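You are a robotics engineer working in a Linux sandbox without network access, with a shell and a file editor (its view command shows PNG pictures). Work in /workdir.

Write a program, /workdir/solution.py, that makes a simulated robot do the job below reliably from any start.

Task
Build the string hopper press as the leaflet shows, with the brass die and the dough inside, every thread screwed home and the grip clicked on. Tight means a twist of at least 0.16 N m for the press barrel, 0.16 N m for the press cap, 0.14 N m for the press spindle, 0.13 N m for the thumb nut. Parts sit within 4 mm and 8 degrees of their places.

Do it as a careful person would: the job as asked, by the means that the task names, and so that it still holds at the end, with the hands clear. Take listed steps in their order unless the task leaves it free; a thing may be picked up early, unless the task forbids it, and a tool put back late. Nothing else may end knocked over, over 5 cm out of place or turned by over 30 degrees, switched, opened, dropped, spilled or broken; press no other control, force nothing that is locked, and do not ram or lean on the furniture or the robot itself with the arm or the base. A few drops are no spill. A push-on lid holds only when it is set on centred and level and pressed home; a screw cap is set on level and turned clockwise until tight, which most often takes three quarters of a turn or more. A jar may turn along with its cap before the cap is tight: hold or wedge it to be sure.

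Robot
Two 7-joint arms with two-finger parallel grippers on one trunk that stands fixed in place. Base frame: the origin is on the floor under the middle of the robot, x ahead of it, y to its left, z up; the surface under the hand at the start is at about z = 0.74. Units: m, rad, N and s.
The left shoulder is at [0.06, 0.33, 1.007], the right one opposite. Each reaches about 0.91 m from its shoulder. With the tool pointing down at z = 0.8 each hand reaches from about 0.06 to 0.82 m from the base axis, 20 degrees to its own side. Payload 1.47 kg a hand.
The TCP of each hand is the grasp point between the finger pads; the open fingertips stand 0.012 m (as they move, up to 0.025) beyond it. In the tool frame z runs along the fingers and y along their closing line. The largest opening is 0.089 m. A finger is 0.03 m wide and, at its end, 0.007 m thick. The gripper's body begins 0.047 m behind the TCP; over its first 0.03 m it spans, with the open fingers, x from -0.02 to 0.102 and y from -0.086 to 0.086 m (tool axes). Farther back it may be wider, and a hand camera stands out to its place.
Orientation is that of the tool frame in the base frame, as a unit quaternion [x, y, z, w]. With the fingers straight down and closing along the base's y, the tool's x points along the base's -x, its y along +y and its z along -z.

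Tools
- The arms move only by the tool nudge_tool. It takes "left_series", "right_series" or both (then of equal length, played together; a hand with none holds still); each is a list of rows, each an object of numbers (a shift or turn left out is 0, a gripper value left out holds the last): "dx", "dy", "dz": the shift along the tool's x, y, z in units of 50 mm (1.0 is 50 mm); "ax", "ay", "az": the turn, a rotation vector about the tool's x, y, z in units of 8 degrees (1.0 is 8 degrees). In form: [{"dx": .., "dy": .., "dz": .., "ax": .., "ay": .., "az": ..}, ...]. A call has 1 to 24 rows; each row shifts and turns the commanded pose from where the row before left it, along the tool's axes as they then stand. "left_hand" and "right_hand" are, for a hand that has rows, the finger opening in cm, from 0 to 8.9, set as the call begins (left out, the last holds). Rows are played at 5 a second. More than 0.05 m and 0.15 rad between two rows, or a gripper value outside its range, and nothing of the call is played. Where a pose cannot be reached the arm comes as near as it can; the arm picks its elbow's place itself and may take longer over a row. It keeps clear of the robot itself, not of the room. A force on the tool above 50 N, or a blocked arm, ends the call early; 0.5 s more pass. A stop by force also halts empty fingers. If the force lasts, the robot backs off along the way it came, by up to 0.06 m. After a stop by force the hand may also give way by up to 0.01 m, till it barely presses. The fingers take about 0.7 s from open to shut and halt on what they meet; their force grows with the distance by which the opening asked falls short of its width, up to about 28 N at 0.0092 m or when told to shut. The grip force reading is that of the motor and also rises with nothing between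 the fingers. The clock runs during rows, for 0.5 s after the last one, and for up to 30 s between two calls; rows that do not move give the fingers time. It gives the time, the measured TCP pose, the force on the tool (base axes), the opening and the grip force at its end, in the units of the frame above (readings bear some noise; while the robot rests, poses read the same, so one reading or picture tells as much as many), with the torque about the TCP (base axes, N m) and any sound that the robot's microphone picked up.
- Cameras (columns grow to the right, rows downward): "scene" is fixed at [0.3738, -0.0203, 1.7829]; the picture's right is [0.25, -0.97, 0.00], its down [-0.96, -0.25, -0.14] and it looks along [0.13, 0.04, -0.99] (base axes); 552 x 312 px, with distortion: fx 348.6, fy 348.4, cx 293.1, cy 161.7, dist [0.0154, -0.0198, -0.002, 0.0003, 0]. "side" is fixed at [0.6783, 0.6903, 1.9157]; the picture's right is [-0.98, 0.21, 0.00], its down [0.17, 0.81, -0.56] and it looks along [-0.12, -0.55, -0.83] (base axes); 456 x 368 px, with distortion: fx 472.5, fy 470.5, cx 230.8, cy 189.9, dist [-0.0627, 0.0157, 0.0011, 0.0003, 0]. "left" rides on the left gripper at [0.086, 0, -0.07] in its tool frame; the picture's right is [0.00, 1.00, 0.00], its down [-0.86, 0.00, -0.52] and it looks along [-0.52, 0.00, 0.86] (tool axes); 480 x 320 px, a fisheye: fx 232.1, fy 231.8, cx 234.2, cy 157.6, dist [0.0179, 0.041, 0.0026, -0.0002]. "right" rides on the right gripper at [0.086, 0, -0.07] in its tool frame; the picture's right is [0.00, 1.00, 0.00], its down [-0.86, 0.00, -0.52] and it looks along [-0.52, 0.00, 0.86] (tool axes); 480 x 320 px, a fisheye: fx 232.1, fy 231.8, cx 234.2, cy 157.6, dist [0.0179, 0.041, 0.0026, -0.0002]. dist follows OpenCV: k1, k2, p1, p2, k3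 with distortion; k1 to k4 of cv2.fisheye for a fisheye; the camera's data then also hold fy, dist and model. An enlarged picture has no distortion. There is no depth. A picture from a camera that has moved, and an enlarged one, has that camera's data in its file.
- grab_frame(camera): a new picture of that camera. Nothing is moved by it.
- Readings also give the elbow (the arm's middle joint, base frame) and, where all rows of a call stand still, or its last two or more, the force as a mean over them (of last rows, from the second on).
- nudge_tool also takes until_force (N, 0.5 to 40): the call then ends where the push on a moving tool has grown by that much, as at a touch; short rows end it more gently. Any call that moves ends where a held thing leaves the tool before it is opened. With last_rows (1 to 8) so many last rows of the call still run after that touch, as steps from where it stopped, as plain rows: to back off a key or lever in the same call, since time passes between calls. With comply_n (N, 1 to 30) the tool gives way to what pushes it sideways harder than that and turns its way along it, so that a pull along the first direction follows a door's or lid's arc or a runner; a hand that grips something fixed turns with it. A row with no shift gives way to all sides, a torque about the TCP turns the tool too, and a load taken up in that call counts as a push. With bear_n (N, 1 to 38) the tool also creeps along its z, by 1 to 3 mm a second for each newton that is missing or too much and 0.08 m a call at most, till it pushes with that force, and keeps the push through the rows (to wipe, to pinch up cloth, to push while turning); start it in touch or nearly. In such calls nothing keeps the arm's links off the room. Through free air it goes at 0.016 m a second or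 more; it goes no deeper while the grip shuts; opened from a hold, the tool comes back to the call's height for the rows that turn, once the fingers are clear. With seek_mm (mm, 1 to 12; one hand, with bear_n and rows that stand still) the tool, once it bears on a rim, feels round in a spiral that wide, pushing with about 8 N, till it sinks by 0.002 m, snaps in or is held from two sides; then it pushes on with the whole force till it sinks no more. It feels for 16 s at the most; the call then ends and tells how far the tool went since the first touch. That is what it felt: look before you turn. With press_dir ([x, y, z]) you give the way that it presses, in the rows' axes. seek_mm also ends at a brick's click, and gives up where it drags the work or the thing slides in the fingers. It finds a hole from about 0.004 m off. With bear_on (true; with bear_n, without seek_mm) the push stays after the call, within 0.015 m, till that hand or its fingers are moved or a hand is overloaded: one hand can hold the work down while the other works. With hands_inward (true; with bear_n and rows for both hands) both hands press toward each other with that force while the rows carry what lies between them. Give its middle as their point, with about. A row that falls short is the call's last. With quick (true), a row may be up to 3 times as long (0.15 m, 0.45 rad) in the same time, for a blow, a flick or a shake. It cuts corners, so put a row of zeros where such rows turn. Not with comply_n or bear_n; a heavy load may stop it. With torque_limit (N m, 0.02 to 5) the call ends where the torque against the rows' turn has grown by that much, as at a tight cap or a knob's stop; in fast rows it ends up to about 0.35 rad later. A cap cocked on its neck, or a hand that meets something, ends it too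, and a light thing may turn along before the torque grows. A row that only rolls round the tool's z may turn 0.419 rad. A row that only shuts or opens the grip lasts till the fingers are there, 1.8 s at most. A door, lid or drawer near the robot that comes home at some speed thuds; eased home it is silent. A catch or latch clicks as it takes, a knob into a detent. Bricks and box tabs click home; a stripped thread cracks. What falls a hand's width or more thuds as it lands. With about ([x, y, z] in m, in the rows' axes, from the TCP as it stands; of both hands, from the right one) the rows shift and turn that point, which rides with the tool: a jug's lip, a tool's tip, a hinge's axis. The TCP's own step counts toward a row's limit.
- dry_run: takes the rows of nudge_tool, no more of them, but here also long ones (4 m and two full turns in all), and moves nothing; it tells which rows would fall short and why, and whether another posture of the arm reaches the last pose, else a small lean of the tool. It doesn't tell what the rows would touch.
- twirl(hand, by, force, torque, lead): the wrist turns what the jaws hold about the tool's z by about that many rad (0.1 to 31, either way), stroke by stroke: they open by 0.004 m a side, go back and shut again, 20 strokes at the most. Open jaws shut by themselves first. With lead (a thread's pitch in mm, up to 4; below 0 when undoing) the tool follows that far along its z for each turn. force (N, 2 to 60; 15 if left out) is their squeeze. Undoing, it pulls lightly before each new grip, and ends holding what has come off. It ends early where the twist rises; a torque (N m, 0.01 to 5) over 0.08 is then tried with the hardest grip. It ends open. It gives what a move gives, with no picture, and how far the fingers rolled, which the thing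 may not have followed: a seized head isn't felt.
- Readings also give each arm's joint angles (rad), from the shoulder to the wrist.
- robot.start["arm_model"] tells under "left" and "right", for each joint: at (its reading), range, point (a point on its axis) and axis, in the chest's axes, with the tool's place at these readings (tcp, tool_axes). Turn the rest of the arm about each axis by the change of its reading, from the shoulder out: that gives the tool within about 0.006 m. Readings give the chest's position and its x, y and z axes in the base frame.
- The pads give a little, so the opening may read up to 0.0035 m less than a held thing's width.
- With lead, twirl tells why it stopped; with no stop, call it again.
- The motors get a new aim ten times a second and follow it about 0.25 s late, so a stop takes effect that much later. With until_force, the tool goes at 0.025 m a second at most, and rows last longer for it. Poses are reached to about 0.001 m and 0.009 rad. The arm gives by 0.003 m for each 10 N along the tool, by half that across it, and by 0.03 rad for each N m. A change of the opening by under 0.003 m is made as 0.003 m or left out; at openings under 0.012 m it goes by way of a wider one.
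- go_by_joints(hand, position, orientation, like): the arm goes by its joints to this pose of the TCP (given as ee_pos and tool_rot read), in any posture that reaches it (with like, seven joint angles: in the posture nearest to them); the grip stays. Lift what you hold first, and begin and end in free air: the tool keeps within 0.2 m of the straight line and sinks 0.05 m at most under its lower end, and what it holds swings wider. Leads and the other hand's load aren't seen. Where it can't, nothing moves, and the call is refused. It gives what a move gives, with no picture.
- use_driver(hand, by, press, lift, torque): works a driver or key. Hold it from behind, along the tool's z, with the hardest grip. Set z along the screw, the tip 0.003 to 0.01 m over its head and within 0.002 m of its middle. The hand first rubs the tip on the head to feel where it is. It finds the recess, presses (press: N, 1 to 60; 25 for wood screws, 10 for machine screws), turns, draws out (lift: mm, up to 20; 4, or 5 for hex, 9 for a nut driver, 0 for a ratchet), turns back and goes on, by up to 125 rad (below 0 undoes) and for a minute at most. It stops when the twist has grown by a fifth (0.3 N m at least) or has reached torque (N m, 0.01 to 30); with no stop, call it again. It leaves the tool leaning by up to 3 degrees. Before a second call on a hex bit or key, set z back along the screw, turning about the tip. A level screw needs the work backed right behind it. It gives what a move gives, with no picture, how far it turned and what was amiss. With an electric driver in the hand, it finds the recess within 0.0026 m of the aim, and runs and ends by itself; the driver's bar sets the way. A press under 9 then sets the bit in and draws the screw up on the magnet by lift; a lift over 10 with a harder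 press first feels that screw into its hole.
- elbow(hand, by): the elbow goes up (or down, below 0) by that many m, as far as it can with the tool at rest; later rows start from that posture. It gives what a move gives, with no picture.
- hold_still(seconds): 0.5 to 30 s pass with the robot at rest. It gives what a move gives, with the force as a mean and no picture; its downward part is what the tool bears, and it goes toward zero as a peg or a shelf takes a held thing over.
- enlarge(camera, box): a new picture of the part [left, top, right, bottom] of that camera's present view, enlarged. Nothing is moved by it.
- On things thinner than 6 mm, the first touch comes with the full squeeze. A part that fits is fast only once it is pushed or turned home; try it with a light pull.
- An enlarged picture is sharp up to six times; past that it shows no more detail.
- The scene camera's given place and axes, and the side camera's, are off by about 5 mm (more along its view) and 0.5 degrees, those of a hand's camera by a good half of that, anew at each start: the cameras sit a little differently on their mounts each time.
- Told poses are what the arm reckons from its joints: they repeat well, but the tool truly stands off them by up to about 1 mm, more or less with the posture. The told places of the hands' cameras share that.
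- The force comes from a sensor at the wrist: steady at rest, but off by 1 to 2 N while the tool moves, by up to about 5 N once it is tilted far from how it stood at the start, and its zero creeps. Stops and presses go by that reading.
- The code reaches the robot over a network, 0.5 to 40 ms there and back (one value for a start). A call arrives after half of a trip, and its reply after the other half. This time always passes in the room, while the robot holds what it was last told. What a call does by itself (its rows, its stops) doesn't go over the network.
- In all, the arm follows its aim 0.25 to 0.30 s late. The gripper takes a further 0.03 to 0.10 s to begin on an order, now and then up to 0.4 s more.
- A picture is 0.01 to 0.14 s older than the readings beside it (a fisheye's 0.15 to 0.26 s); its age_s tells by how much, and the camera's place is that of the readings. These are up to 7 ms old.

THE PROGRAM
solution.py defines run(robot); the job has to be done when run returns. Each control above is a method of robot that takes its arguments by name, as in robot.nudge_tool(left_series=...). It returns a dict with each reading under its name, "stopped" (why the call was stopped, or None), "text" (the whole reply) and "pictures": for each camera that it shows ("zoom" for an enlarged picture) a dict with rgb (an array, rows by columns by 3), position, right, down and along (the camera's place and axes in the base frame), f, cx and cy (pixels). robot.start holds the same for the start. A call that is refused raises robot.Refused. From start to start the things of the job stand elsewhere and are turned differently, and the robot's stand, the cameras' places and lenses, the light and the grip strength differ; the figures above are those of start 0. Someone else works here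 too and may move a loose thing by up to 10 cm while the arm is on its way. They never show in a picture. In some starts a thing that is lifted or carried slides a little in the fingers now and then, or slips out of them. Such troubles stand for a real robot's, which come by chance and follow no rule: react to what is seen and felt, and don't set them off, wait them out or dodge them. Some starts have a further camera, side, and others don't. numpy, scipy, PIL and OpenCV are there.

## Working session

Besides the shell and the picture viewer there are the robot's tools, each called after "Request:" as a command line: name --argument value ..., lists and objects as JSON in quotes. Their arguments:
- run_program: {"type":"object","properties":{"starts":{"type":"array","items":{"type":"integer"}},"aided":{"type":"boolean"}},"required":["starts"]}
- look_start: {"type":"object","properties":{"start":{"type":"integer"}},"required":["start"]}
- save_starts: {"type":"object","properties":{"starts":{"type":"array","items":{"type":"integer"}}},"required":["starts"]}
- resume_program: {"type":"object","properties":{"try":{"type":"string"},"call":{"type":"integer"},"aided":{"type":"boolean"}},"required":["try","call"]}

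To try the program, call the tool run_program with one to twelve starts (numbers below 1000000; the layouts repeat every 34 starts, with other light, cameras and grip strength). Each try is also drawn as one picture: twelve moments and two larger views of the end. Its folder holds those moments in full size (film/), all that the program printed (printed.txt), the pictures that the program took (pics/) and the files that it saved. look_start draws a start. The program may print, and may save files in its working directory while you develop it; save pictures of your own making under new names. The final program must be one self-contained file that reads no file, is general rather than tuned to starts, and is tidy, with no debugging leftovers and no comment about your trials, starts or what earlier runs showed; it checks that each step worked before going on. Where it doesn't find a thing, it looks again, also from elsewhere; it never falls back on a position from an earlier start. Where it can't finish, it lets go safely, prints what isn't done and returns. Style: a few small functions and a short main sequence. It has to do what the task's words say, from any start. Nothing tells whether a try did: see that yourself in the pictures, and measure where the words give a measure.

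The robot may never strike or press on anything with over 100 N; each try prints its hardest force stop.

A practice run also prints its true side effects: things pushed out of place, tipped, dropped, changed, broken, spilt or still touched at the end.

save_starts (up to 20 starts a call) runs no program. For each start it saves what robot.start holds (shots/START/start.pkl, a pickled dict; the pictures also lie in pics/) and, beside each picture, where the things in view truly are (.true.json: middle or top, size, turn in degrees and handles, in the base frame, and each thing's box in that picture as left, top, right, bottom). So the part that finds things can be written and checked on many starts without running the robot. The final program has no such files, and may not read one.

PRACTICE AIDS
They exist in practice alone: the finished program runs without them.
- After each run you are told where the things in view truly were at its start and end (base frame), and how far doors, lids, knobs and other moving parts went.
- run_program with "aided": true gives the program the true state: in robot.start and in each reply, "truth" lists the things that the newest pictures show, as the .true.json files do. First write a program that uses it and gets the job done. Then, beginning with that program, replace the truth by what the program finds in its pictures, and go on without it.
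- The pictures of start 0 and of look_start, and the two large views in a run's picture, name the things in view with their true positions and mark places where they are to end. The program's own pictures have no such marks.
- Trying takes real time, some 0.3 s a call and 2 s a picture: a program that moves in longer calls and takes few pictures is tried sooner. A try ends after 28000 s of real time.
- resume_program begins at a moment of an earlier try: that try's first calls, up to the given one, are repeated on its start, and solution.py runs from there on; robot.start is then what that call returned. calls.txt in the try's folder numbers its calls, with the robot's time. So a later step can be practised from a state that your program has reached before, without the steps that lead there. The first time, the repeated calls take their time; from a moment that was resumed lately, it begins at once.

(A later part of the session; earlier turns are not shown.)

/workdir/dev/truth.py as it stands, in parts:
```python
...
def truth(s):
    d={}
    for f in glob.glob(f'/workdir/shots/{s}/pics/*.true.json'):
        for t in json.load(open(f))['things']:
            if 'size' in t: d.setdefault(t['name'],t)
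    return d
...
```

```bash
cd /workdir; ls; wc -l src/* dev/*.py; cat src/00_head.py src/10_shapes.py src/20_vision.py
```

```text
dev
pics
runs
shots
solution.py
src
start0
   75 src/00_head.py
   68 src/10_shapes.py
  121 src/20_vision.py
    2 dev/e.py
   15 dev/e1.py
   12 dev/e2.py
   32 dev/e3.py
   29 dev/e4.py
   32 dev/e5.py
   36 dev/kin.py
   46 dev/lib0.py
   13 dev/montage.py
   20 dev/off.py
   18 dev/shape.py
   11 dev/t.py
   14 dev/truth.py
  544 total
"""Builds the string hopper press.

The hand cameras find each part by fitting its known shape to their pictures. The heavy stand is
slid into reach of both arms. Each part is picked, passed to the other hand if it has to be turned
upright, measured in the fingers and set on by feel; each joint is checked before the next.
"""
import itertools
from dataclasses import dataclass, field

import cv2
import numpy as np
from scipy import ndimage
from scipy.spatial.transform import Rotation

MM = 0.001
DEG = np.pi / 180
X, Y, Z = np.eye(3)
TABLE, BOARD = 0.74, 0.75


class Trouble(Exception):
    """A step that did not work."""


# ---------------------------------------------------------------- poses (4 x 4 matrices)

def unit(v):
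    return np.asarray(v, float) / max(np.linalg.norm(v), 1e-12)


def turn(vector):
    return Rotation.from_rotvec(vector).as_matrix()


def pose(place=(0, 0, 0), axes=np.eye(3)):
    result = np.eye(4)
    result[:3, :3], result[:3, 3] = axes, place
    return result


def frame(z, x=(0.8, 0.6, 0.01)):
    """Axes with this z and, as nearly as can be, this x."""
    z = unit(z)
    y = unit(np.cross(z, x))
    return np.column_stack([np.cross(y, z), y, z])


def heading(angle):
    return np.array([np.cos(angle), np.sin(angle), 0.0])


def apply(matrix, points):
    return np.asarray(points) @ matrix[:3, :3].T + matrix[:3, 3]


def inverse(matrix):
    return np.linalg.inv(matrix)


def shifted(matrix, shift):
    return pose(shift) @ matrix


def turned(matrix, vector, about):
    return pose(about, turn(vector)) @ pose(-np.asarray(about)) @ matrix


def angle_between(a, b):
    return np.arccos(np.clip(unit(a) @ unit(b), -1, 1))


def turn_between(a, b):
    """The rotation vector, in the axes of pose a, that leads to pose b."""
    return Rotation.from_matrix(a[:3, :3].T @ b[:3, :3]).as_rotvec()


# ---------------------------------------------------------------- shapes (given in mm, upright)

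class Lathed:
    """A solid of revolution; its profile lists (radius, height) from the bottom round to the top."""

    def __init__(self, *profile, x=0.0):
        self.profile, self.centre = np.array(profile) * MM, X * x * MM
        self.section = np.zeros((600, 600), np.uint8)
        cv2.fillPoly(self.section, [np.int32(np.array(profile) * 40 + [0, 400])], 1, shift=3)
        self.section[:, 1:] = cv2.erode(self.section, np.ones((3, 3)))[:, 1:]
        self.section[:, 0] = self.section[:, 1]
        ring = np.array([heading(a) for a in np.arange(36) * 10 * DEG])
        rings = [self.centre + r * ring + z * Z for r, z in self.profile]
        self.hulls = [np.vstack(pair) for pair in zip(rings, rings[1:])]

    def contains(self, points):
        q = (points - self.centre) * 5000
        row = np.clip(q[..., 2] + 50.5, 0, 599).astype(int)
        column = np.clip(np.hypot(q[..., 0], q[..., 1]) + 0.5, 0, 599).astype(int)
        return self.section[row, column] > 0

    def edges(self, eye, step):
        """Points on the rims and on the outline as seen from eye, and the edge's direction there."""
        eye = eye - self.centre
        for r, z in self.profile[self.profile[:, 0] > 0]:
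            a = np.linspace(0, 2 * np.pi, int(2 * np.pi * r / step) + 4, endpoint=False)
            ring = np.column_stack([np.cos(a), np.sin(a), 0 * a])
            yield self.centre + r * ring + z * Z, np.cross(Z, ring)
        for (r0, z0), (r1, z1) in zip(self.profile, self.profile[1:]):
            reach = (z1 - z0) * np.hypot(eye[0], eye[1])
            lean = (z1 - z0) * r0 + (r1 - r0) * (eye[2] - z0)
            if z1 > z0 and abs(lean) < reach:
                for side in (-1, 1):
                    out = heading(np.arctan2(eye[1], eye[0]) + side * np.arccos(lean / reach))
                    yield segment(self.centre + r0 * out + z0 * Z, self.centre + r1 * out + z1 * Z, step)


class Block:
    """A box between two corners."""

    def __init__(self, low, high):
        self.low, self.high = np.array(low) * MM, np.array(high) * MM
        self.corners = np.array(list(itertools.product(*zip(self.low, self.high))))
        self.hulls = [self.corners]

    def contains(self, points):
        return np.all((points > self.low + 0.2 * MM) & (points < self.high - 0.2 * MM), axis=-1)

    def edges(self, eye, step):
        for a, b in itertools.combinations(self.corners, 2):
            if np.sum(a != b) == 1:
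                yield segment(a, b, step)


def segment(a, b, step):
    count = int(np.linalg.norm(b - a) / step + 0.5)
    shares = (np.arange(count)[:, None] + 0.5) / max(count, 1)
    return a + shares * (b - a), np.tile(unit(b - a), (count, 1))


def visible_edges(solids, eye, step):
    points, tangents = map(np.vstack, zip(*(edge for s in solids for edge in s.edges(eye, step))))
    rays = (eye - points) / np.linalg.norm(eye - points, axis=1, keepdims=True)
    path = points[:, None] + rays[:, None] * np.geomspace(0.6 * MM, 0.12, 60)[:, None]
    seen = ~np.any([s.contains(path).any(axis=1) for s in solids], axis=0)
    return points[seen], tangents[seen]


# ---------------------------------------------------------------- pictures

class View:
    """An undistorted picture with its camera's pose. Its features are log brightness and two log
    colour ratios, which are counted from those of white."""

    def __init__(self, picture, camera, white, tool=None):
        self.camera, self.tool = camera, tool
        self.f, self.centre = picture["f"], np.array([picture["cx"], picture["cy"]])
        light = np.log(cv2.GaussianBlur(np.float32(picture["rgb"]), (0, 0), 0.8) + 6)
        red, green, blue = cv2.split(light)
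        self.features = cv2.merge([(red + green) / 2, red - green - white[0], green - blue - white[1]])
        self.shape = red.shape
        self.hidden = np.zeros(self.shape, bool)

    @property
    def eye(self):
        return self.camera[:3, 3]

    def project(self, points):
        local = apply(inverse(self.camera), points)
        return local[..., :2] / np.maximum(local[..., 2:], 0.005) * self.f + self.centre

    def rays(self, pixels):
        flat = (np.asarray(pixels) - self.centre) / self.f
        return np.concatenate([flat, np.ones_like(flat[..., :1])], axis=-1) @ self.camera[:3, :3].T

    def at_height(self, pixels, height):
        rays = self.rays(pixels)
        return self.eye + rays * (height - self.eye[2]) / np.minimum(rays[..., 2:], -0.01)

    def scale(self, point):
        """Pixels to the metre at that point."""
        return self.f / max((point - self.eye) @ self.camera[:3, 2], 0.02)

    def silhouette(self, solids, where):
        mask = np.zeros(self.shape, np.uint8)
        for hull in (hull for solid in solids for hull in solid.hulls):
            pixels = np.clip(self.project(apply(where, hull)), -4000, 4000)
            cv2.fillConvexPoly(mask, cv2.convexHull(np.int32(pixels * 8)), 1, shift=3)
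        return mask

    def likeness(self, stuff):
        """How much each pixel looks like that material, 0 to 1."""
        light, u, v = cv2.split(self.features)
        margin = {"brass": lambda: (v - 0.62 + 0.6 * np.minimum(u - 0.25, 0)**2) / 0.15,
                  "pale": lambda: np.minimum((0.36 - u - v) / 0.12, (light - 3.9) / 0.2),
                  "red": lambda: (u - v - 0.3) / 0.08,
                  "iron": lambda: np.minimum((0.2 - u - v) / 0.15, (4.75 - light) / 0.2)}[stuff]()
        return np.clip(0.5 + margin / 2, 0, 1)


def sample(image, pixels):
    return cv2.remap(image, np.float32(pixels), None, cv2.INTER_LINEAR, borderMode=cv2.BORDER_REPLICATE)


def edge_evidence(view, solids, stuff, where, reach):
    """For points on the shape's visible edges: how strong an edge the picture has at each offset
    (m) across them, and the direction in space of that offset."""
    scale = view.scale(where[:3, 3])
    points, tangents = visible_edges(solids, apply(inverse(where), view.eye), max(0.8 * MM, 6 / scale))
    points, tangents = apply(where, points), tangents @ where[:3, :3].T
    across = np.cross(tangents, points - view.eye)
    across /= np.linalg.norm(across, axis=1, keepdims=True) + 1e-12
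    count = int(reach * scale) + 4
    offsets = np.arange(-count, count + 1) / scale
    pixels = view.project(points[:, None] + across[:, None] * offsets[:, None])
    along = (view.project(points + tangents * 2 / scale) - view.project(points))[:, None]
    lines = [pixels + k * along for k in (-1, 0, 1)]
    slope = np.gradient(sum(sample(view.features, line) for line in lines) / 3, axis=1)
    strength = np.linalg.norm(slope * [1, 1.5, 1], axis=2)
    peak = strength >= ndimage.maximum_filter1d(strength, 5, axis=1) * 0.75
    strength = strength**2 / (strength**2 + 0.04**2) * peak

    mask = sample(np.float32(view.silhouette(solids, where)), pixels)
    outward = mask[:, count - 3] - mask[:, count + 3]
    like = sum(sample(view.likeness(stuff), line) for line in lines) / 3
    gap = int(0.4 * MM * scale) + 3
    fall = (np.roll(like, gap, axis=1) - np.roll(like, -gap, axis=1)) * outward[:, None]
    strength *= np.where(np.abs(outward[:, None]) > 0.5, np.clip(0.3 + fall, 0.05, 1), 0.5)
    middle = pixels[:, count]
    usable = np.all((middle > 2) & (middle < np.array(view.shape[::-1]) - 3), axis=1)
    usable &= sample(np.float32(view.hidden), pixels)[:, count] == 0
    return points[usable], across[usable], offsets, strength[usable], np.abs(outward[usable]) > 0.5


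def fit(views, solids, stuff, where, loose=(10, 10, 10, 20, 20, 20), reach=4 * MM, axes=np.eye(3), mount=False):
    """Moves the pose till the shape's edges lie on those of the views. loose tells how far (mm and
    degrees, in these axes) it may be off. With mount, the camera's seat on the hand is fitted too.
    Gives the pose and the share of its outline that the pictures bear out."""
    slack = np.r_[np.array(loose[:3]) * MM, np.array(loose[3:]) * DEG, [3 * MM] * 3 * mount, [0.4 * DEG] * 3 * mount]
    prior, total, share = np.diag((1 * MM / slack)**2), np.zeros(len(slack)), 0.0
    for width in np.geomspace(reach / 2, 0.12 * MM, 7):
        evidence = [edge_evidence(view, solids, stuff, where, 3 * width) for view in views]
        rows = []
        for view, (points, across, *_) in zip(views, evidence):
            row = [across @ axes, np.cross(points - where[:3, 3], across) @ axes]
            if mount:
                row += [-across @ view.tool[:3, :3], -np.cross(points - view.eye, across) @ view.tool[:3, :3]]
            rows.append(np.hstack(row))
        step = np.zeros(len(slack))
        for _ in range(6):
            normal, pull, borne = prior.copy(), -prior @ total, []
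            for row, (_, _, offsets, strength, outline) in zip(rows, evidence):
                sigma = max(width, offsets[1] - offsets[0])
                near = strength * np.exp(-0.5 * ((offsets - (row @ step)[:, None]) / sigma)**2)
                mass = near.sum(axis=1) + 1e-9
                weight = mass / (mass + 1)
                normal += row.T @ (row * weight[:, None])
                pull += row.T @ (weight * (near @ offsets) / mass)
                borne.append(np.minimum(1, 2 * near.max(axis=1))[outline])
            step = np.linalg.solve(normal, pull)
        total += step
        where = shifted(turned(where, axes @ step[3:6], where[:3, 3]), axes @ step[:3])
        for view in views if mount else ():
            hand = view.tool[:3, :3]
            view.camera = shifted(turned(view.camera, hand @ step[9:], view.eye), hand @ step[6:9])
        share = np.concatenate(borne).sum() / max(sum(map(len, borne)), 20)
    return where, share
```

```bash
cd /workdir; cat dev/lib0.py dev/kin.py dev/off.py dev/truth.py dev/montage.py; cat solution.py | tail -80
```

```text
import numpy as np, time
from scipy.spatial.transform import Rotation as Rot
def frame(z,x):
    z=np.array(z,float); z/=np.linalg.norm(z); x=np.array(x,float); x-=z*(x@z); x/=np.linalg.norm(x)
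    return np.column_stack([x,np.cross(z,x),z])
def down(yaw=0,lean=0):
    # yaw: direction the camera looks; lean>0: fingers point further along it
    R=np.diag([-1.,1,-1])
    return Rot.from_euler('z',yaw,degrees=True).as_matrix()@Rot.from_euler('y',-lean,degrees=True).as_matrix()@R
class Arm:
    def __init__(s,robot,side):
        s.robot=robot; s.side=side; s.take(robot.start)
    def take(s,r):
        s.r=r; s.p=np.array(r[s.side+'_ee_pos']); s.R=Rot.from_quat(r[s.side+'_tool_rot']).as_matrix()
        s.f=np.array(r[s.side+'_contact_force']); s.w=r[s.side+'_gripper_width']; s.q=np.array(r[s.side+'_joint angles']); return r
    def rows(s,p,R,step=0.045,ang=0.14):
        rv=Rot.from_matrix(s.R.T@R).as_rotvec(); d=p-s.p
        n=max(1,int(np.ceil(max(np.linalg.norm(d)/step,np.linalg.norm(rv)/ang))))
        out=[];Rc=s.R
        for i in range(n):
            dd=Rc.T@d/n/0.05; a=np.degrees(rv/n)/8
            out.append(dict(zip(['dx','dy','dz','ax','ay','az'],map(float,[*dd,*a]))))
            Rc=Rc@Rot.from_rotvec(rv/n).as_matrix()
        return out
    def play(s,rows,hand=None,**k):
        for i in range(0,len(rows),24):
            a={s.side+'_series':rows[i:i+24]}
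            if hand is not None: a[s.side+'_hand']=hand*100
            r=s.take(s.robot.nudge_tool(**a,**k))
            if r['stopped']: print('STOP',r['stopped']); break
        return r
    def go(s,p,R=None,step=0.045,hand=None,**k):
        return s.play(s.rows(np.array(p,float),s.R if R is None else R,step),hand,**k)
    def grip(s,w): return s.play([{'dx':0}],w)
    def zoom(s,pt,rad):
        import cv2
        c=s.robot.start['pictures'][s.side]
        R0=Rot.from_quat(s.robot.start[s.side+'_tool_rot']).as_matrix(); p0=np.array(s.robot.start[s.side+'_ee_pos'])
        A=s.R@R0.T; C=A@np.column_stack([c['right'],c['down'],c['along']]); o=s.p+A@(c['position']-p0)
        v=C.T@(np.array(pt)-o); th=np.arctan2(np.hypot(v[0],v[1]),v[2]); d=c['dist']
        td=th*(1+d[0]*th**2+d[1]*th**4+d[2]*th**6+d[3]*th**8); u=v[:2]/max(np.hypot(v[0],v[1]),1e-9)*td*c['f']+[c['cx'],c['cy']]
        h=max(27,rad/np.linalg.norm(v)*c['f']); 
        box=[int(max(0,u[0]-1.5*h)),int(max(0,u[1]-h)),int(min(480,u[0]+1.5*h)),int(min(320,u[1]+h))]
        return s.robot.enlarge(camera=s.side,box=box)
def things(r):
    return {t['name']:t for t in r['truth']}
def rotm(v):
    return Rot.from_rotvec(v).as_matrix()
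class Kin:
    def __init__(s,start,side):
        m=start['arm_model'][side]; o=np.array(start['chest position'])
        s.at=np.array(m['at']); s.lim=np.array(m['range']); s.pt=np.array(m['point'])+o; s.ax=np.array(m['axis']); s.ax/=np.linalg.norm(s.ax,axis=1)[:,None]
        s.tcp=np.array(m['tcp'])+o; s.R0=Rot.from_matrix(np.array(m['tool_axes']).T).as_matrix()
    def fk(s,q):
        q=np.atleast_2d(q); n=len(q); R=np.tile(np.eye(3),(n,1,1)); t=np.zeros((n,3)); P=[];A=[]
        for j in range(7):
            P.append(R@s.pt[j]+t); A.append(R@s.ax[j])
            R=R@rotm((q[:,j]-s.at[j])[:,None]*s.ax[j]); t=P[-1]-R@s.pt[j]
        return R@s.tcp+t,R@s.R0,np.stack(P,1),np.stack(A,1)
    def ik(s,p,R,seed,it=40):
        p=np.atleast_2d(p); R=R.reshape(-1,3,3); q=np.tile(seed,(len(p),1)).astype(float)
        q[:,6]+=np.einsum('ij,ij->i',Rot.from_matrix(R@s.fk(q)[1].transpose(0,2,1)).as_rotvec(),s.fk(q)[3][:,6])
        for i in range(it):
            pp,RR,P,A=s.fk(q)
            e=np.hstack([p-pp,0.25*Rot.from_matrix(R@RR.transpose(0,2,1)).as_rotvec()])
            J=np.concatenate([np.cross(A,pp[:,None]-P),0.25*A],2).transpose(0,2,1)
            pull=(seed-q)*[0,0,0.3,0,0,0,0]*(i<it-8)
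            dq=pull+(J.transpose(0,2,1)@np.linalg.solve(J@J.transpose(0,2,1)+4e-4*np.eye(6),(e-(J@pull[...,None])[...,0])[...,None]))[...,0]
            q+=dq/np.maximum(1,np.abs(dq).max(1,keepdims=True)/0.4)
        q=(q+np.pi)%(2*np.pi)-np.pi
        return q,np.linalg.norm(e,axis=1)
SEED=np.array([0.4,0,0,1.6,0,1.2,0])
def tip(w): return 0.012+np.sqrt(.055**2-(w/2-.0089)**2)-.04204
def jgo(A,p,R):
    K=Kin(A.robot.start,A.side); q,e=K.ik(np.array(p,float),R,SEED); t=A.r['t']
    A.take(A.robot.go_by_joints(hand=A.side,position=list(map(float,p)),orientation=Rot.from_matrix(R).as_quat().tolist(),like=q[0].tolist()))
    print('jgo',A.side,'dt',round(A.r['t']-t,1),'err',(A.p-p)*1000,'dq',A.q-q[0])
def show(A,tag):
    r=A.r; extra=[l for l in r['text'].split('\n') if not l.startswith(('left_','right_','chest','t:','left joints','right joints'))]
    print(tag,'t',r['t'],'p',A.p*1000,'f',A.f,'m',r[A.side+'_moment'],'w',A.w,r[A.side+'_grip_force'],extra)
def tr(A,n):
    r=A.robot.grab_frame(camera='scene'); t=things(r).get(n); print('   truth',n,t and (t['centre'],t['yaw'],t['tilt'],t['foot_top_z'],{k:v for k,v in t.items() if k not in('name','centre','yaw','tilt','foot_top_z','size','box')})); return t
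import json,glob,sys,time,pickle
from PIL import Image
for f in sorted(glob.glob('/workdir/src/[0-2]*.py')): exec(open(f).read())
sys.path.insert(0,'/workdir/dev'); from truth import truth
np.set_printoptions(precision=4,suppress=True,linewidth=200)
def campose(j): return pose(j['position'],Rotation.from_matrix(np.column_stack([j['right'],j['down'],j['along']])).as_matrix())
def load(f,white=(0.05,0.05)):
    j=json.load(open(f[:-4]+'.json')); j['rgb']=np.array(Image.open(f).convert('RGB'))
    cam=campose(j); nominal=pose([0.086,0,-0.07],np.column_stack([[0,1,0],[-0.8565,0,-0.5161],[-0.5161,0,0.8565]]))
    v=View(j,cam,white,cam@inverse(nominal)); v.rgb=j['rgb']; return v
def overlay(v,solids,where,k=1,im=None):
    im=cv2.resize(v.rgb,None,fx=k,fy=k,interpolation=cv2.INTER_CUBIC) if im is None else im
    p,_=visible_edges(solids,apply(inverse(where),v.eye),5/v.scale(where[:3,3]))
    for u in (v.project(apply(where,p))+0.5)*k-0.5: cv2.circle(im,(int(round(u[0])),int(round(u[1]))),0 if k==1 else 1,(0,255,255),-1)
    return im
def grid(ims,cols,out='/workdir/dev/m.png'):
    h=max(i.shape[0] for i in ims); w=max(i.shape[1] for i in ims); rows=(len(ims)+cols-1)//cols
    M=np.zeros((rows*h,cols*w,3),np.uint8)
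    for k,i in enumerate(ims): M[k//cols*h:k//cols*h+i.shape[0],k%cols*w:k%cols*w+i.shape[1]]=i
    Image.fromarray(M).save(out)
import json,glob
def truth(s):
    d={}
    for f in glob.glob(f'/workdir/shots/{s}/pics/*.true.json'):
        for t in json.load(open(f))['things']:
            if 'size' in t: d.setdefault(t['name'],t)
    return d
if __name__=='__main__':
    T=[truth(s) for s in range(34)]
    names=sorted({n for t in T for n in t})
    for n in names:
        if n in('beech board','brass die','crank grip'): continue
        print(n, {tuple(t[n]['size']) for t in T if n in t})
        print('  '+' | '.join(f"{s}:{t[n]['centre'][0]:.2f},{t[n]['centre'][1]:.2f},{t[n]['centre'][2]:.3f} y{t[n]['yaw']:.0f} t{t[n]['tilt']}" for s,t in enumerate(T) if n in t))
import sys, pickle, numpy as np, cv2
from PIL import Image
def mont(files,out,cols,scale=1):
    ims=[np.array(Image.open(f).convert('RGB')) for f in files]
    ims=[cv2.resize(i,None,fx=scale,fy=scale,interpolation=cv2.INTER_CUBIC) for i in ims]
    h=max(i.shape[0] for i in ims); w=max(i.shape[1] for i in ims)
    rows=(len(ims)+cols-1)//cols
    M=np.zeros((rows*h,cols*w,3),np.uint8)
    for k,i in enumerate(ims):
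        M[k//cols*h:k//cols*h+i.shape[0],k%cols*w:k%cols*w+i.shape[1]]=i
    Image.fromarray(M).save(out)
if __name__=='__main__':
    mont(sys.argv[4:],sys.argv[1],int(sys.argv[2]),float(sys.argv[3]))
    def zoom(s,pt,rad):
        import cv2
        c=s.robot.start['pictures'][s.side]
        R0=Rot.from_quat(s.robot.start[s.side+'_tool_rot']).as_matrix(); p0=np.array(s.robot.start[s.side+'_ee_pos'])
        A=s.R@R0.T; C=A@np.column_stack([c['right'],c['down'],c['along']]); o=s.p+A@(c['position']-p0)
        v=C.T@(np.array(pt)-o); th=np.arctan2(np.hypot(v[0],v[1]),v[2]); d=c['dist']
        td=th*(1+d[0]*th**2+d[1]*th**4+d[2]*th**6+d[3]*th**8); u=v[:2]/max(np.hypot(v[0],v[1]),1e-9)*td*c['f']+[c['cx'],c['cy']]
        h=max(27,rad/np.linalg.norm(v)*c['f']); 
        box=[int(max(0,u[0]-1.5*h)),int(max(0,u[1]-h)),int(min(480,u[0]+1.5*h)),int(min(320,u[1]+h))]
        return s.robot.enlarge(camera=s.side,box=box)
def things(r):
    return {t['name']:t for t in r['truth']}
def rotm(v):
    return Rot.from_rotvec(v).as_matrix()
class Kin:
    def __init__(s,start,side):
        m=start['arm_model'][side]; o=np.array(start['chest position'])
        s.at=np.array(m['at']); s.lim=np.array(m['range']); s.pt=np.array(m['point'])+o; s.ax=np.array(m['axis']); s.ax/=np.linalg.norm(s.ax,axis=1)[:,None]
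        s.tcp=np.array(m['tcp'])+o; s.R0=Rot.from_matrix(np.array(m['tool_axes']).T).as_matrix()
    def fk(s,q):
        q=np.atleast_2d(q); n=len(q); R=np.tile(np.eye(3),(n,1,1)); t=np.zeros((n,3)); P=[];A=[]
        for j in range(7):
            P.append(R@s.pt[j]+t); A.append(R@s.ax[j])
            R=R@rotm((q[:,j]-s.at[j])[:,None]*s.ax[j]); t=P[-1]-R@s.pt[j]
        return R@s.tcp+t,R@s.R0,np.stack(P,1),np.stack(A,1)
    def ik(s,p,R,seed,it=40):
        p=np.atleast_2d(p); R=R.reshape(-1,3,3); q=np.tile(seed,(len(p),1)).astype(float)
        q[:,6]+=np.einsum('ij,ij->i',Rot.from_matrix(R@s.fk(q)[1].transpose(0,2,1)).as_rotvec(),s.fk(q)[3][:,6])
        for i in range(it):
            pp,RR,P,A=s.fk(q)
            e=np.hstack([p-pp,0.25*Rot.from_matrix(R@RR.transpose(0,2,1)).as_rotvec()])
            J=np.concatenate([np.cross(A,pp[:,None]-P),0.25*A],2).transpose(0,2,1)
            pull=(seed-q)*[0,0,0.3,0,0,0,0]*(i<it-8)
            dq=pull+(J.transpose(0,2,1)@np.linalg.solve(J@J.transpose(0,2,1)+4e-4*np.eye(6),(e-(J@pull[...,None])[...,0])[...,None]))[...,0]
            q+=dq/np.maximum(1,np.abs(dq).max(1,keepdims=True)/0.4)
        q=(q+np.pi)%(2*np.pi)-np.pi
        return q,np.linalg.norm(e,axis=1)
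SEED=np.array([0.4,0,0,1.6,0,1.2,0])
def tip(w): return 0.012+np.sqrt(.055**2-(w/2-.0089)**2)-.04204
def jgo(A,p,R):
    K=Kin(A.robot.start,A.side); q,e=K.ik(np.array(p,float),R,SEED); t=A.r['t']
    A.take(A.robot.go_by_joints(hand=A.side,position=list(map(float,p)),orientation=Rot.from_matrix(R).as_quat().tolist(),like=q[0].tolist()))
    print('jgo',A.side,'dt',round(A.r['t']-t,1),'err',(A.p-p)*1000,'dq',A.q-q[0])
def show(A,tag):
    r=A.r; extra=[l for l in r['text'].split('\n') if not l.startswith(('left_','right_','chest','t:','left joints','right joints'))]
    print(tag,'t',r['t'],'p',A.p*1000,'f',A.f,'m',r[A.side+'_moment'],'w',A.w,r[A.side+'_grip_force'],extra)
def tr(A,n):
    r=A.robot.grab_frame(camera='scene'); t=things(r).get(n); print('   truth',n,t and (t['centre'],t['yaw'],t['tilt'],t['foot_top_z'],{k:v for k,v in t.items() if k not in('name','centre','yaw','tilt','foot_top_z','size','box')})); return t
def ease(A,p,R,n,tail=1):
    rv=Rot.from_matrix(A.R.T@R).as_rotvec(); d=p-A.p; s=np.linspace(0,1,n+1); s=s*s*(3-2*s)
    out=[];Rc=A.R
    for k in np.diff(s):
        dd=Rc.T@d*k/0.05; a=np.degrees(rv*k)/8
        out.append(dict(zip(['dx','dy','dz','ax','ay','az'],map(float,[*dd,*a])))); Rc=Rc@rotm(rv*k)
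    return A.play(out+[{'dx':0}]*tail)
def run(robot):
    np.set_printoptions(precision=2,suppress=True,linewidth=200)
    L=Arm(robot,'left'); R=Arm(robot,'right'); T=things(robot.start)
    import io,contextlib
    S=np.array(T['press stand']['centre']); S[2]=0.842
    with contextlib.redirect_stdout(io.StringIO()):
      for A,sg in ((L,1),(R,-1)):
        jgo(A,[0.54,0.22*sg,1.15],down(10*sg)); A.play([{'dx':0}])
        robot.enlarge(camera=A.side,box=[234-115,130-115,234+115,130+115])
        jgo(A,[0.3,0.42*sg,1.1],down(90*sg))
      A,sg=(L,1) if S[1]>0 else (R,-1)
      for yaw,off,lean in ((30,(0,0,.06),0),(140,(0,0,.06),0),(250,(0,0,.06),0),(140,(-0.05,0.04*sg,.14),0),(140,(-0.05,0.04*sg,.08),25)):
        jgo(A,S+off,down(yaw*sg,-lean)); A.play([{'dx':0}]); A.zoom(S,0.05)
    rng=np.random.default_rng(0); Rm=down(90*sg)
    if len(T)and abs(S[1]-0.022)<0.002:
      for mode in ('jgo','ease4','ease8','plain'):
        E=[];t=A.r['t']
        for k in range(8):
            P=np.array([0.53,0,0.93])+rng.uniform(-.01,.01,3)*(1 if k<4 else 0.15)
            with contextlib.redirect_stdout(io.StringIO()):
                if mode=='jgo': jgo(A,P,Rm)
                elif mode=='plain': A.go(P,Rm)
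                else: ease(A,P,Rm,int(mode[4:]))
            E.append(np.linalg.norm((A.p-P)[:2])*1000)
        print(mode,np.array(E),A.r['t']-t)
```

View /workdir/start0/pics/000_scene.png

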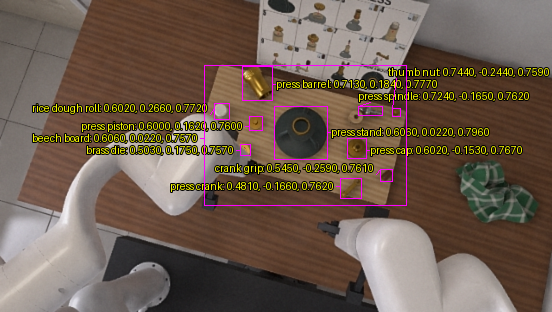

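```bash
cd /workdir; ls runs/005_start0/pics | head -60; ls runs/007_start24; cat runs/007_start24/calls.txt | tail -30; cat runs/007_start24/printed.txt | tail -30; python -c "
import sys; sys.path.insert(0,'dev')
from truth import truth
for s in (24,3,13):
    print(s)
    for n,t in truth(s).items(): print('  ',n,t['centre'],t['size'],t['yaw'],t['tilt'])
"
```

```text
000_left.json
000_left.png
000_right.json
000_right.png
000_scene.json
000_scene.png
000_side.json
000_side.png
007_zoom.json
007_zoom.png
012_zoom.json
012_zoom.png
017_zoom.json
017_zoom.png
022_zoom.json
022_zoom.png
026_zoom.json
026_zoom.png
031_zoom.json
031_zoom.png
036_zoom.json
036_zoom.png
040_zoom.json
040_zoom.png
045_zoom.json
045_zoom.png
050_zoom.json
050_zoom.png
058_zoom.json
058_zoom.png
062_zoom.json
062_zoom.png
067_zoom.json
067_zoom.png
072_zoom.json
072_zoom.png
077_zoom.json
077_zoom.png
082_zoom.json
082_zoom.png
086_zoom.json
086_zoom.png
091_zoom.json
091_zoom.png
095_zoom.json
095_zoom.png
100_zoom.json
100_zoom.png
calls.txt
film
film.png
pics
printed.txt
solution.py
31 32.5 s nudge_tool
32 33.8 s nudge_tool
33 34.9 s nudge_tool
34 34.9 s grab_frame
35 36.3 s nudge_tool
36 37.6 s nudge_tool
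37 39.3 s nudge_tool
38 40.6 s nudge_tool
39 41.9 s nudge_tool
40 42.6 s nudge_tool
41 44.2 s nudge_tool
42 45.2 s nudge_tool
43 46.1 s nudge_tool
44 46.1 s grab_frame
45 47.6 s nudge_tool
46 48.6 s nudge_tool
47 50.0 s nudge_tool
48 51.2 s nudge_tool
49 53.5 s nudge_tool
50 55.0 s nudge_tool
51 56.8 s nudge_tool
52 108.1 s twirl
53 108.1 s grab_frame
54 144.9 s twirl
55 144.9 s grab_frame
56 156.8 s twirl
57 156.8 s grab_frame
58 158.1 s nudge_tool
59 159.2 s nudge_tool
60 159.2 s grab_frame
0.2mm [ 0.1 -1.8 -0.2]
0.2mm [ 0.1 -1.8 -0.2]
0.2mm [ 0.2 -1.8 -0.1]
0.2mm [ 0.2 -1.8 -0.2]
0.2mm [ 0.1 -1.8 -0.2]
0.2mm [ 0.2 -1.8 -0.2]
0.2mm [ 0.2 -1.8 -0.2]
0.2mm [ 0.1 -1.8 -0.2]
0.2mm [ 0.1 -1.8 -0.2]
0.2mm [ 0.8 -0.8 -0.1]
neck t 29.8 p [602.    0.5 854.6] f [ 3.3 -1.  -0.4] m [-0.05, -0.21, -0.03] w 0.0488 28.1 []
drag t 31.1 p [575.4   3.6 853.7] f [ 8.5  1.7 -0.1] m [-0.08, 0.07, -0.11] w 0.0488 28.2 []
drag t 32.5 p [546.    3.3 853.7] f [ 8.6  2.2 -0.1] m [-0.05, -0.1, -0.14] w 0.0484 27.2 []
   truth press stand ([0.545, 0.003, 0.796], 99.0, 0, [0.75, 0.842], {})
die t 39.3 p [523.7 137.9 778.3] f [-0.4  0.5  0. ] m [-0.08, -0.05, 0.01] w 0.0476 27.9 []
lift t 40.6 p [522.6 138.5 900.1] f [-0.1  0.5 -1. ] m [-0.08, -0.03, 0.01] w 0.0476 28.2 []
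STOP stopped in row 1 (left hand): the force on the tool changed by as much as was asked; the commanded pose now lies on the row's line, as far along as the tool got
set t 44.2 p [546.    2.9 864.7] f [ 0.2  0.5 -0.8] m [-0.08, -0.05, 0.02] w 0.0476 27.9 ["stopped in row 1 (left hand): the force on the tool changed by as much as was asked; the commanded pose now lies on the row's line, as far along as the tool got"]
   truth brass die ([0.545, 0.003, 0.843], 90.0, 0, [0.836, 0.85], {})
barrel t 50.0 p [698.3 143.2 830.3] f [-0.6  0.6  0.2] m [-0.09, -0.04, 0.01] w 0.0488 28.1 []
lift t 51.2 p [697.3 142.8 955.8] f [-0.3  1.  -6.1] m [-0.17, -0.01, 0.0] w 0.0488 27.7 []
STOP stopped in row 1 (left hand): the force on the tool changed by as much as was asked; the commanded pose now lies on the row's line, as far along as the tool got
set t 56.8 p [546.    2.8 916.1] f [-0.1  0.7 -2.4] m [-0.13, -0.14, 0.02] w 0.0488 28.3 ["stopped in row 1 (left hand): the force on the tool changed by as much as was asked; the commanded pose now lies on the row's line, as far along as the tool got"]
twirl t 108.1 p [546.2   3.  912.7] f [-0.6  0.9  0.2] m [-0.15, -0.08, 0.02] w 0.0736 0.1 ['fingers rolled: 12.008', 'strokes: 6']
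   truth press barrel ([0.545, 0.003, 0.875], 122.0, 0, [0.832, 0.917], {})
twirl t 144.9 p [546.2   3.1 911.6] f [-0.2  0.7  0.4] m [-0.11, -0.03, 0.01] w 0.0736 0.1 ['fingers rolled: 6.388', 'strokes: 5', 'stopped: the twist at the wrist rose to the torque asked for']
   truth press barrel ([0.545, 0.003, 0.873], 99.0, 0, [0.83, 0.915], {})
twirl t 156.8 p [546.2   3.1 911.6] f [-0.5  0.4  0.2] m [-0.06, -0.08, 0.01] w 0.0736 0.0 ['fingers rolled: 0.017', 'strokes: 2', 'stopped: the twist at the wrist rose to the torque asked for']
   truth press barrel ([0.545, 0.003, 0.873], 95.0, 0, [0.83, 0.915], {})
   truth press stand ([0.545, 0.003, 0.796], 99.0, 0, [0.75, 0.842], {})
24
   press stand [0.601, 0.0, 0.796] [0.16, 0.16, 0.092] 95.0 0
   brass die [0.523, 0.138, 0.757] [0.048, 0.048, 0.014] 90.0 0
   rice dough roll [0.743, 0.255, 0.772] [0.04, 0.04, 0.044] -71.0 0
   press piston [0.599, 0.221, 0.76] [0.041, 0.041, 0.02] -37.0 0
   press crank [0.511, -0.187, 0.762] [0.078, 0.021, 0.024] 126.0 0
   press barrel [0.698, 0.143, 0.792] [0.058, 0.058, 0.085] 90.0 0
   press cap [0.71, -0.199, 0.767] [0.058, 0.058, 0.034] 60.0 0
   press spindle [0.736, -0.064, 0.762] [0.025, 0.025, 0.076] -11.0 81
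   thumb nut [0.524, -0.275, 0.759] [0.022, 0.021, 0.018] 65.0 0
   crank grip [0.699, -0.328, 0.751] [0.023, 0.023, 0.034] 135.0 88
   steel star die [0.523, 0.238, 0.757] [0.048, 0.048, 0.014] 90.0 0
   beech board [0.613, 0.003, 0.757] [0.6, 0.3, 0.034] -90.0 0
3
   press stand [0.66, 0.011, 0.796] [0.16, 0.16, 0.092] 93.0 0
   brass die [0.492, 0.155, 0.757] [0.048, 0.048, 0.014] -168.0 0
   rice dough roll [0.678, 0.265, 0.772] [0.04, 0.04, 0.044] 102.0 0
   press piston [0.613, 0.138, 0.76] [0.041, 0.041, 0.02] 89.0 0
   press crank [0.5, -0.176, 0.762] [0.078, 0.021, 0.024] 150.0 0
   press barrel [0.703, 0.137, 0.792] [0.058, 0.058, 0.085] 89.0 0
   press cap [0.594, -0.155, 0.767] [0.058, 0.058, 0.034] 43.0 0
   press spindle [0.674, -0.199, 0.762] [0.025, 0.025, 0.076] 96.0 80
   thumb nut [0.598, -0.248, 0.759] [0.022, 0.021, 0.018] -142.0 0
   crank grip [0.553, -0.283, 0.761] [0.023, 0.023, 0.034] 147.0 88
   steel star die [0.529, 0.235, 0.757] [0.048, 0.048, 0.014] 89.0 0
   beech board [0.616, -0.002, 0.757] [0.6, 0.3, 0.034] -91.0 0
13
   press stand [0.641, 0.001, 0.796] [0.16, 0.16, 0.092] 78.0 0
   brass die [0.544, 0.156, 0.757] [0.048, 0.048, 0.014] -172.0 0
   rice dough roll [0.655, 0.274, 0.772] [0.04, 0.04, 0.044] -56.0 0
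   press piston [0.608, 0.143, 0.76] [0.041, 0.041, 0.02] 90.0 0
   press crank [0.598, -0.328, 0.752] [0.078, 0.021, 0.024] 35.0 0
   press barrel [0.698, 0.143, 0.792] [0.058, 0.058, 0.085] 90.0 0
   press cap [0.595, -0.169, 0.767] [0.058, 0.058, 0.034] -167.0 0
   press spindle [0.73, -0.18, 0.762] [0.025, 0.025, 0.076] 62.0 80
   thumb nut [0.728, -0.282, 0.759] [0.022, 0.021, 0.018] 3.0 0
   crank grip [0.63, -0.235, 0.761] [0.023, 0.023, 0.034] 111.0 88
   steel star die [0.523, 0.238, 0.757] [0.048, 0.048, 0.014] 90.0 0
   beech board [0.613, 0.003, 0.757] [0.6, 0.3, 0.034] -90.0 0
```

```bash
cd /workdir; python dev/montage.py dev/m.png 5 0.7 runs/005_start0/pics/*zoom.png; cat runs/007_start24/solution.py | sed -n '/^def run/,$p'
```

```text
def run(robot):
    np.set_printoptions(precision=2,suppress=True,linewidth=200)
    L=Arm(robot,'left'); R=Arm(robot,'right'); T=things(robot.start)
    jgo(R,[0.3,-0.4,1.05],down(-90))
    S=np.array(T['press stand']['centre']); Rm=down(90)
    jgo(L,[S[0],S[1],0.95],Rm)
    rng=np.random.default_rng(0)
    for k in range(3):
        P=np.array([S[0],S[1],0.92])+rng.uniform(-.01,.01,3)
        for i in range(4):
            L.go(P,Rm); print('err',(L.p-P)*1000,np.degrees(Rot.from_matrix(L.R@Rm.T).as_rotvec()))
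    P=L.p.copy()
    for d in [0.004]*6+[-0.004]*6:
        L.play([{'dx':d}]); print('0.2mm',(L.p-P)*1000)
    L.go([S[0],S[1],0.92],Rm,hand=0.07)
    L.go([S[0],S[1],0.832+tip(0.048)],until_force=8); L.grip(0.0); show(L,'neck')
    for i in range(2):
        L.go(L.p+[-0.03,0,0],step=0.008); show(L,'drag')
    L.grip(0.07); L.go(L.p+[0,0,0.08]); S=np.array(tr(L,'press stand')['centre'])
    D=np.array(T['brass die']['centre'])
    L.go([D[0],D[1],0.92],Rm); L.go([D[0],D[1],0.755+tip(0.048)]); L.grip(0); show(L,'die')
    L.go([D[0],D[1],0.9]); show(L,'lift'); L.go([S[0],S[1],0.89]); L.go([S[0],S[1],0.88]);L.go([S[0],S[1],0.85],until_force=4); show(L,'set')
    L.grip(0.06); L.go(L.p+[0,0,0.08]); tr(L,'brass die')
    D=np.array(T['press barrel']['centre'])
    L.go([D[0],D[1],0.92],Rm,hand=0.07); L.go([D[0],D[1],0.83]); L.grip(0); show(L,'barrel')
    L.go([D[0],D[1],0.96]); show(L,'lift'); L.go([S[0],S[1],0.96]); L.go([S[0],S[1],0.937]);L.go([S[0],S[1],0.90],until_force=5); show(L,'set')
    for i in range(3):
        L.take(robot.twirl(hand='left',by=12,force=20,torque=0.22,lead=2)); show(L,'twirl'); tr(L,'press barrel')
    L.grip(0.07); L.go(L.p+[0,0,0.08]); tr(L,'press stand')
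```

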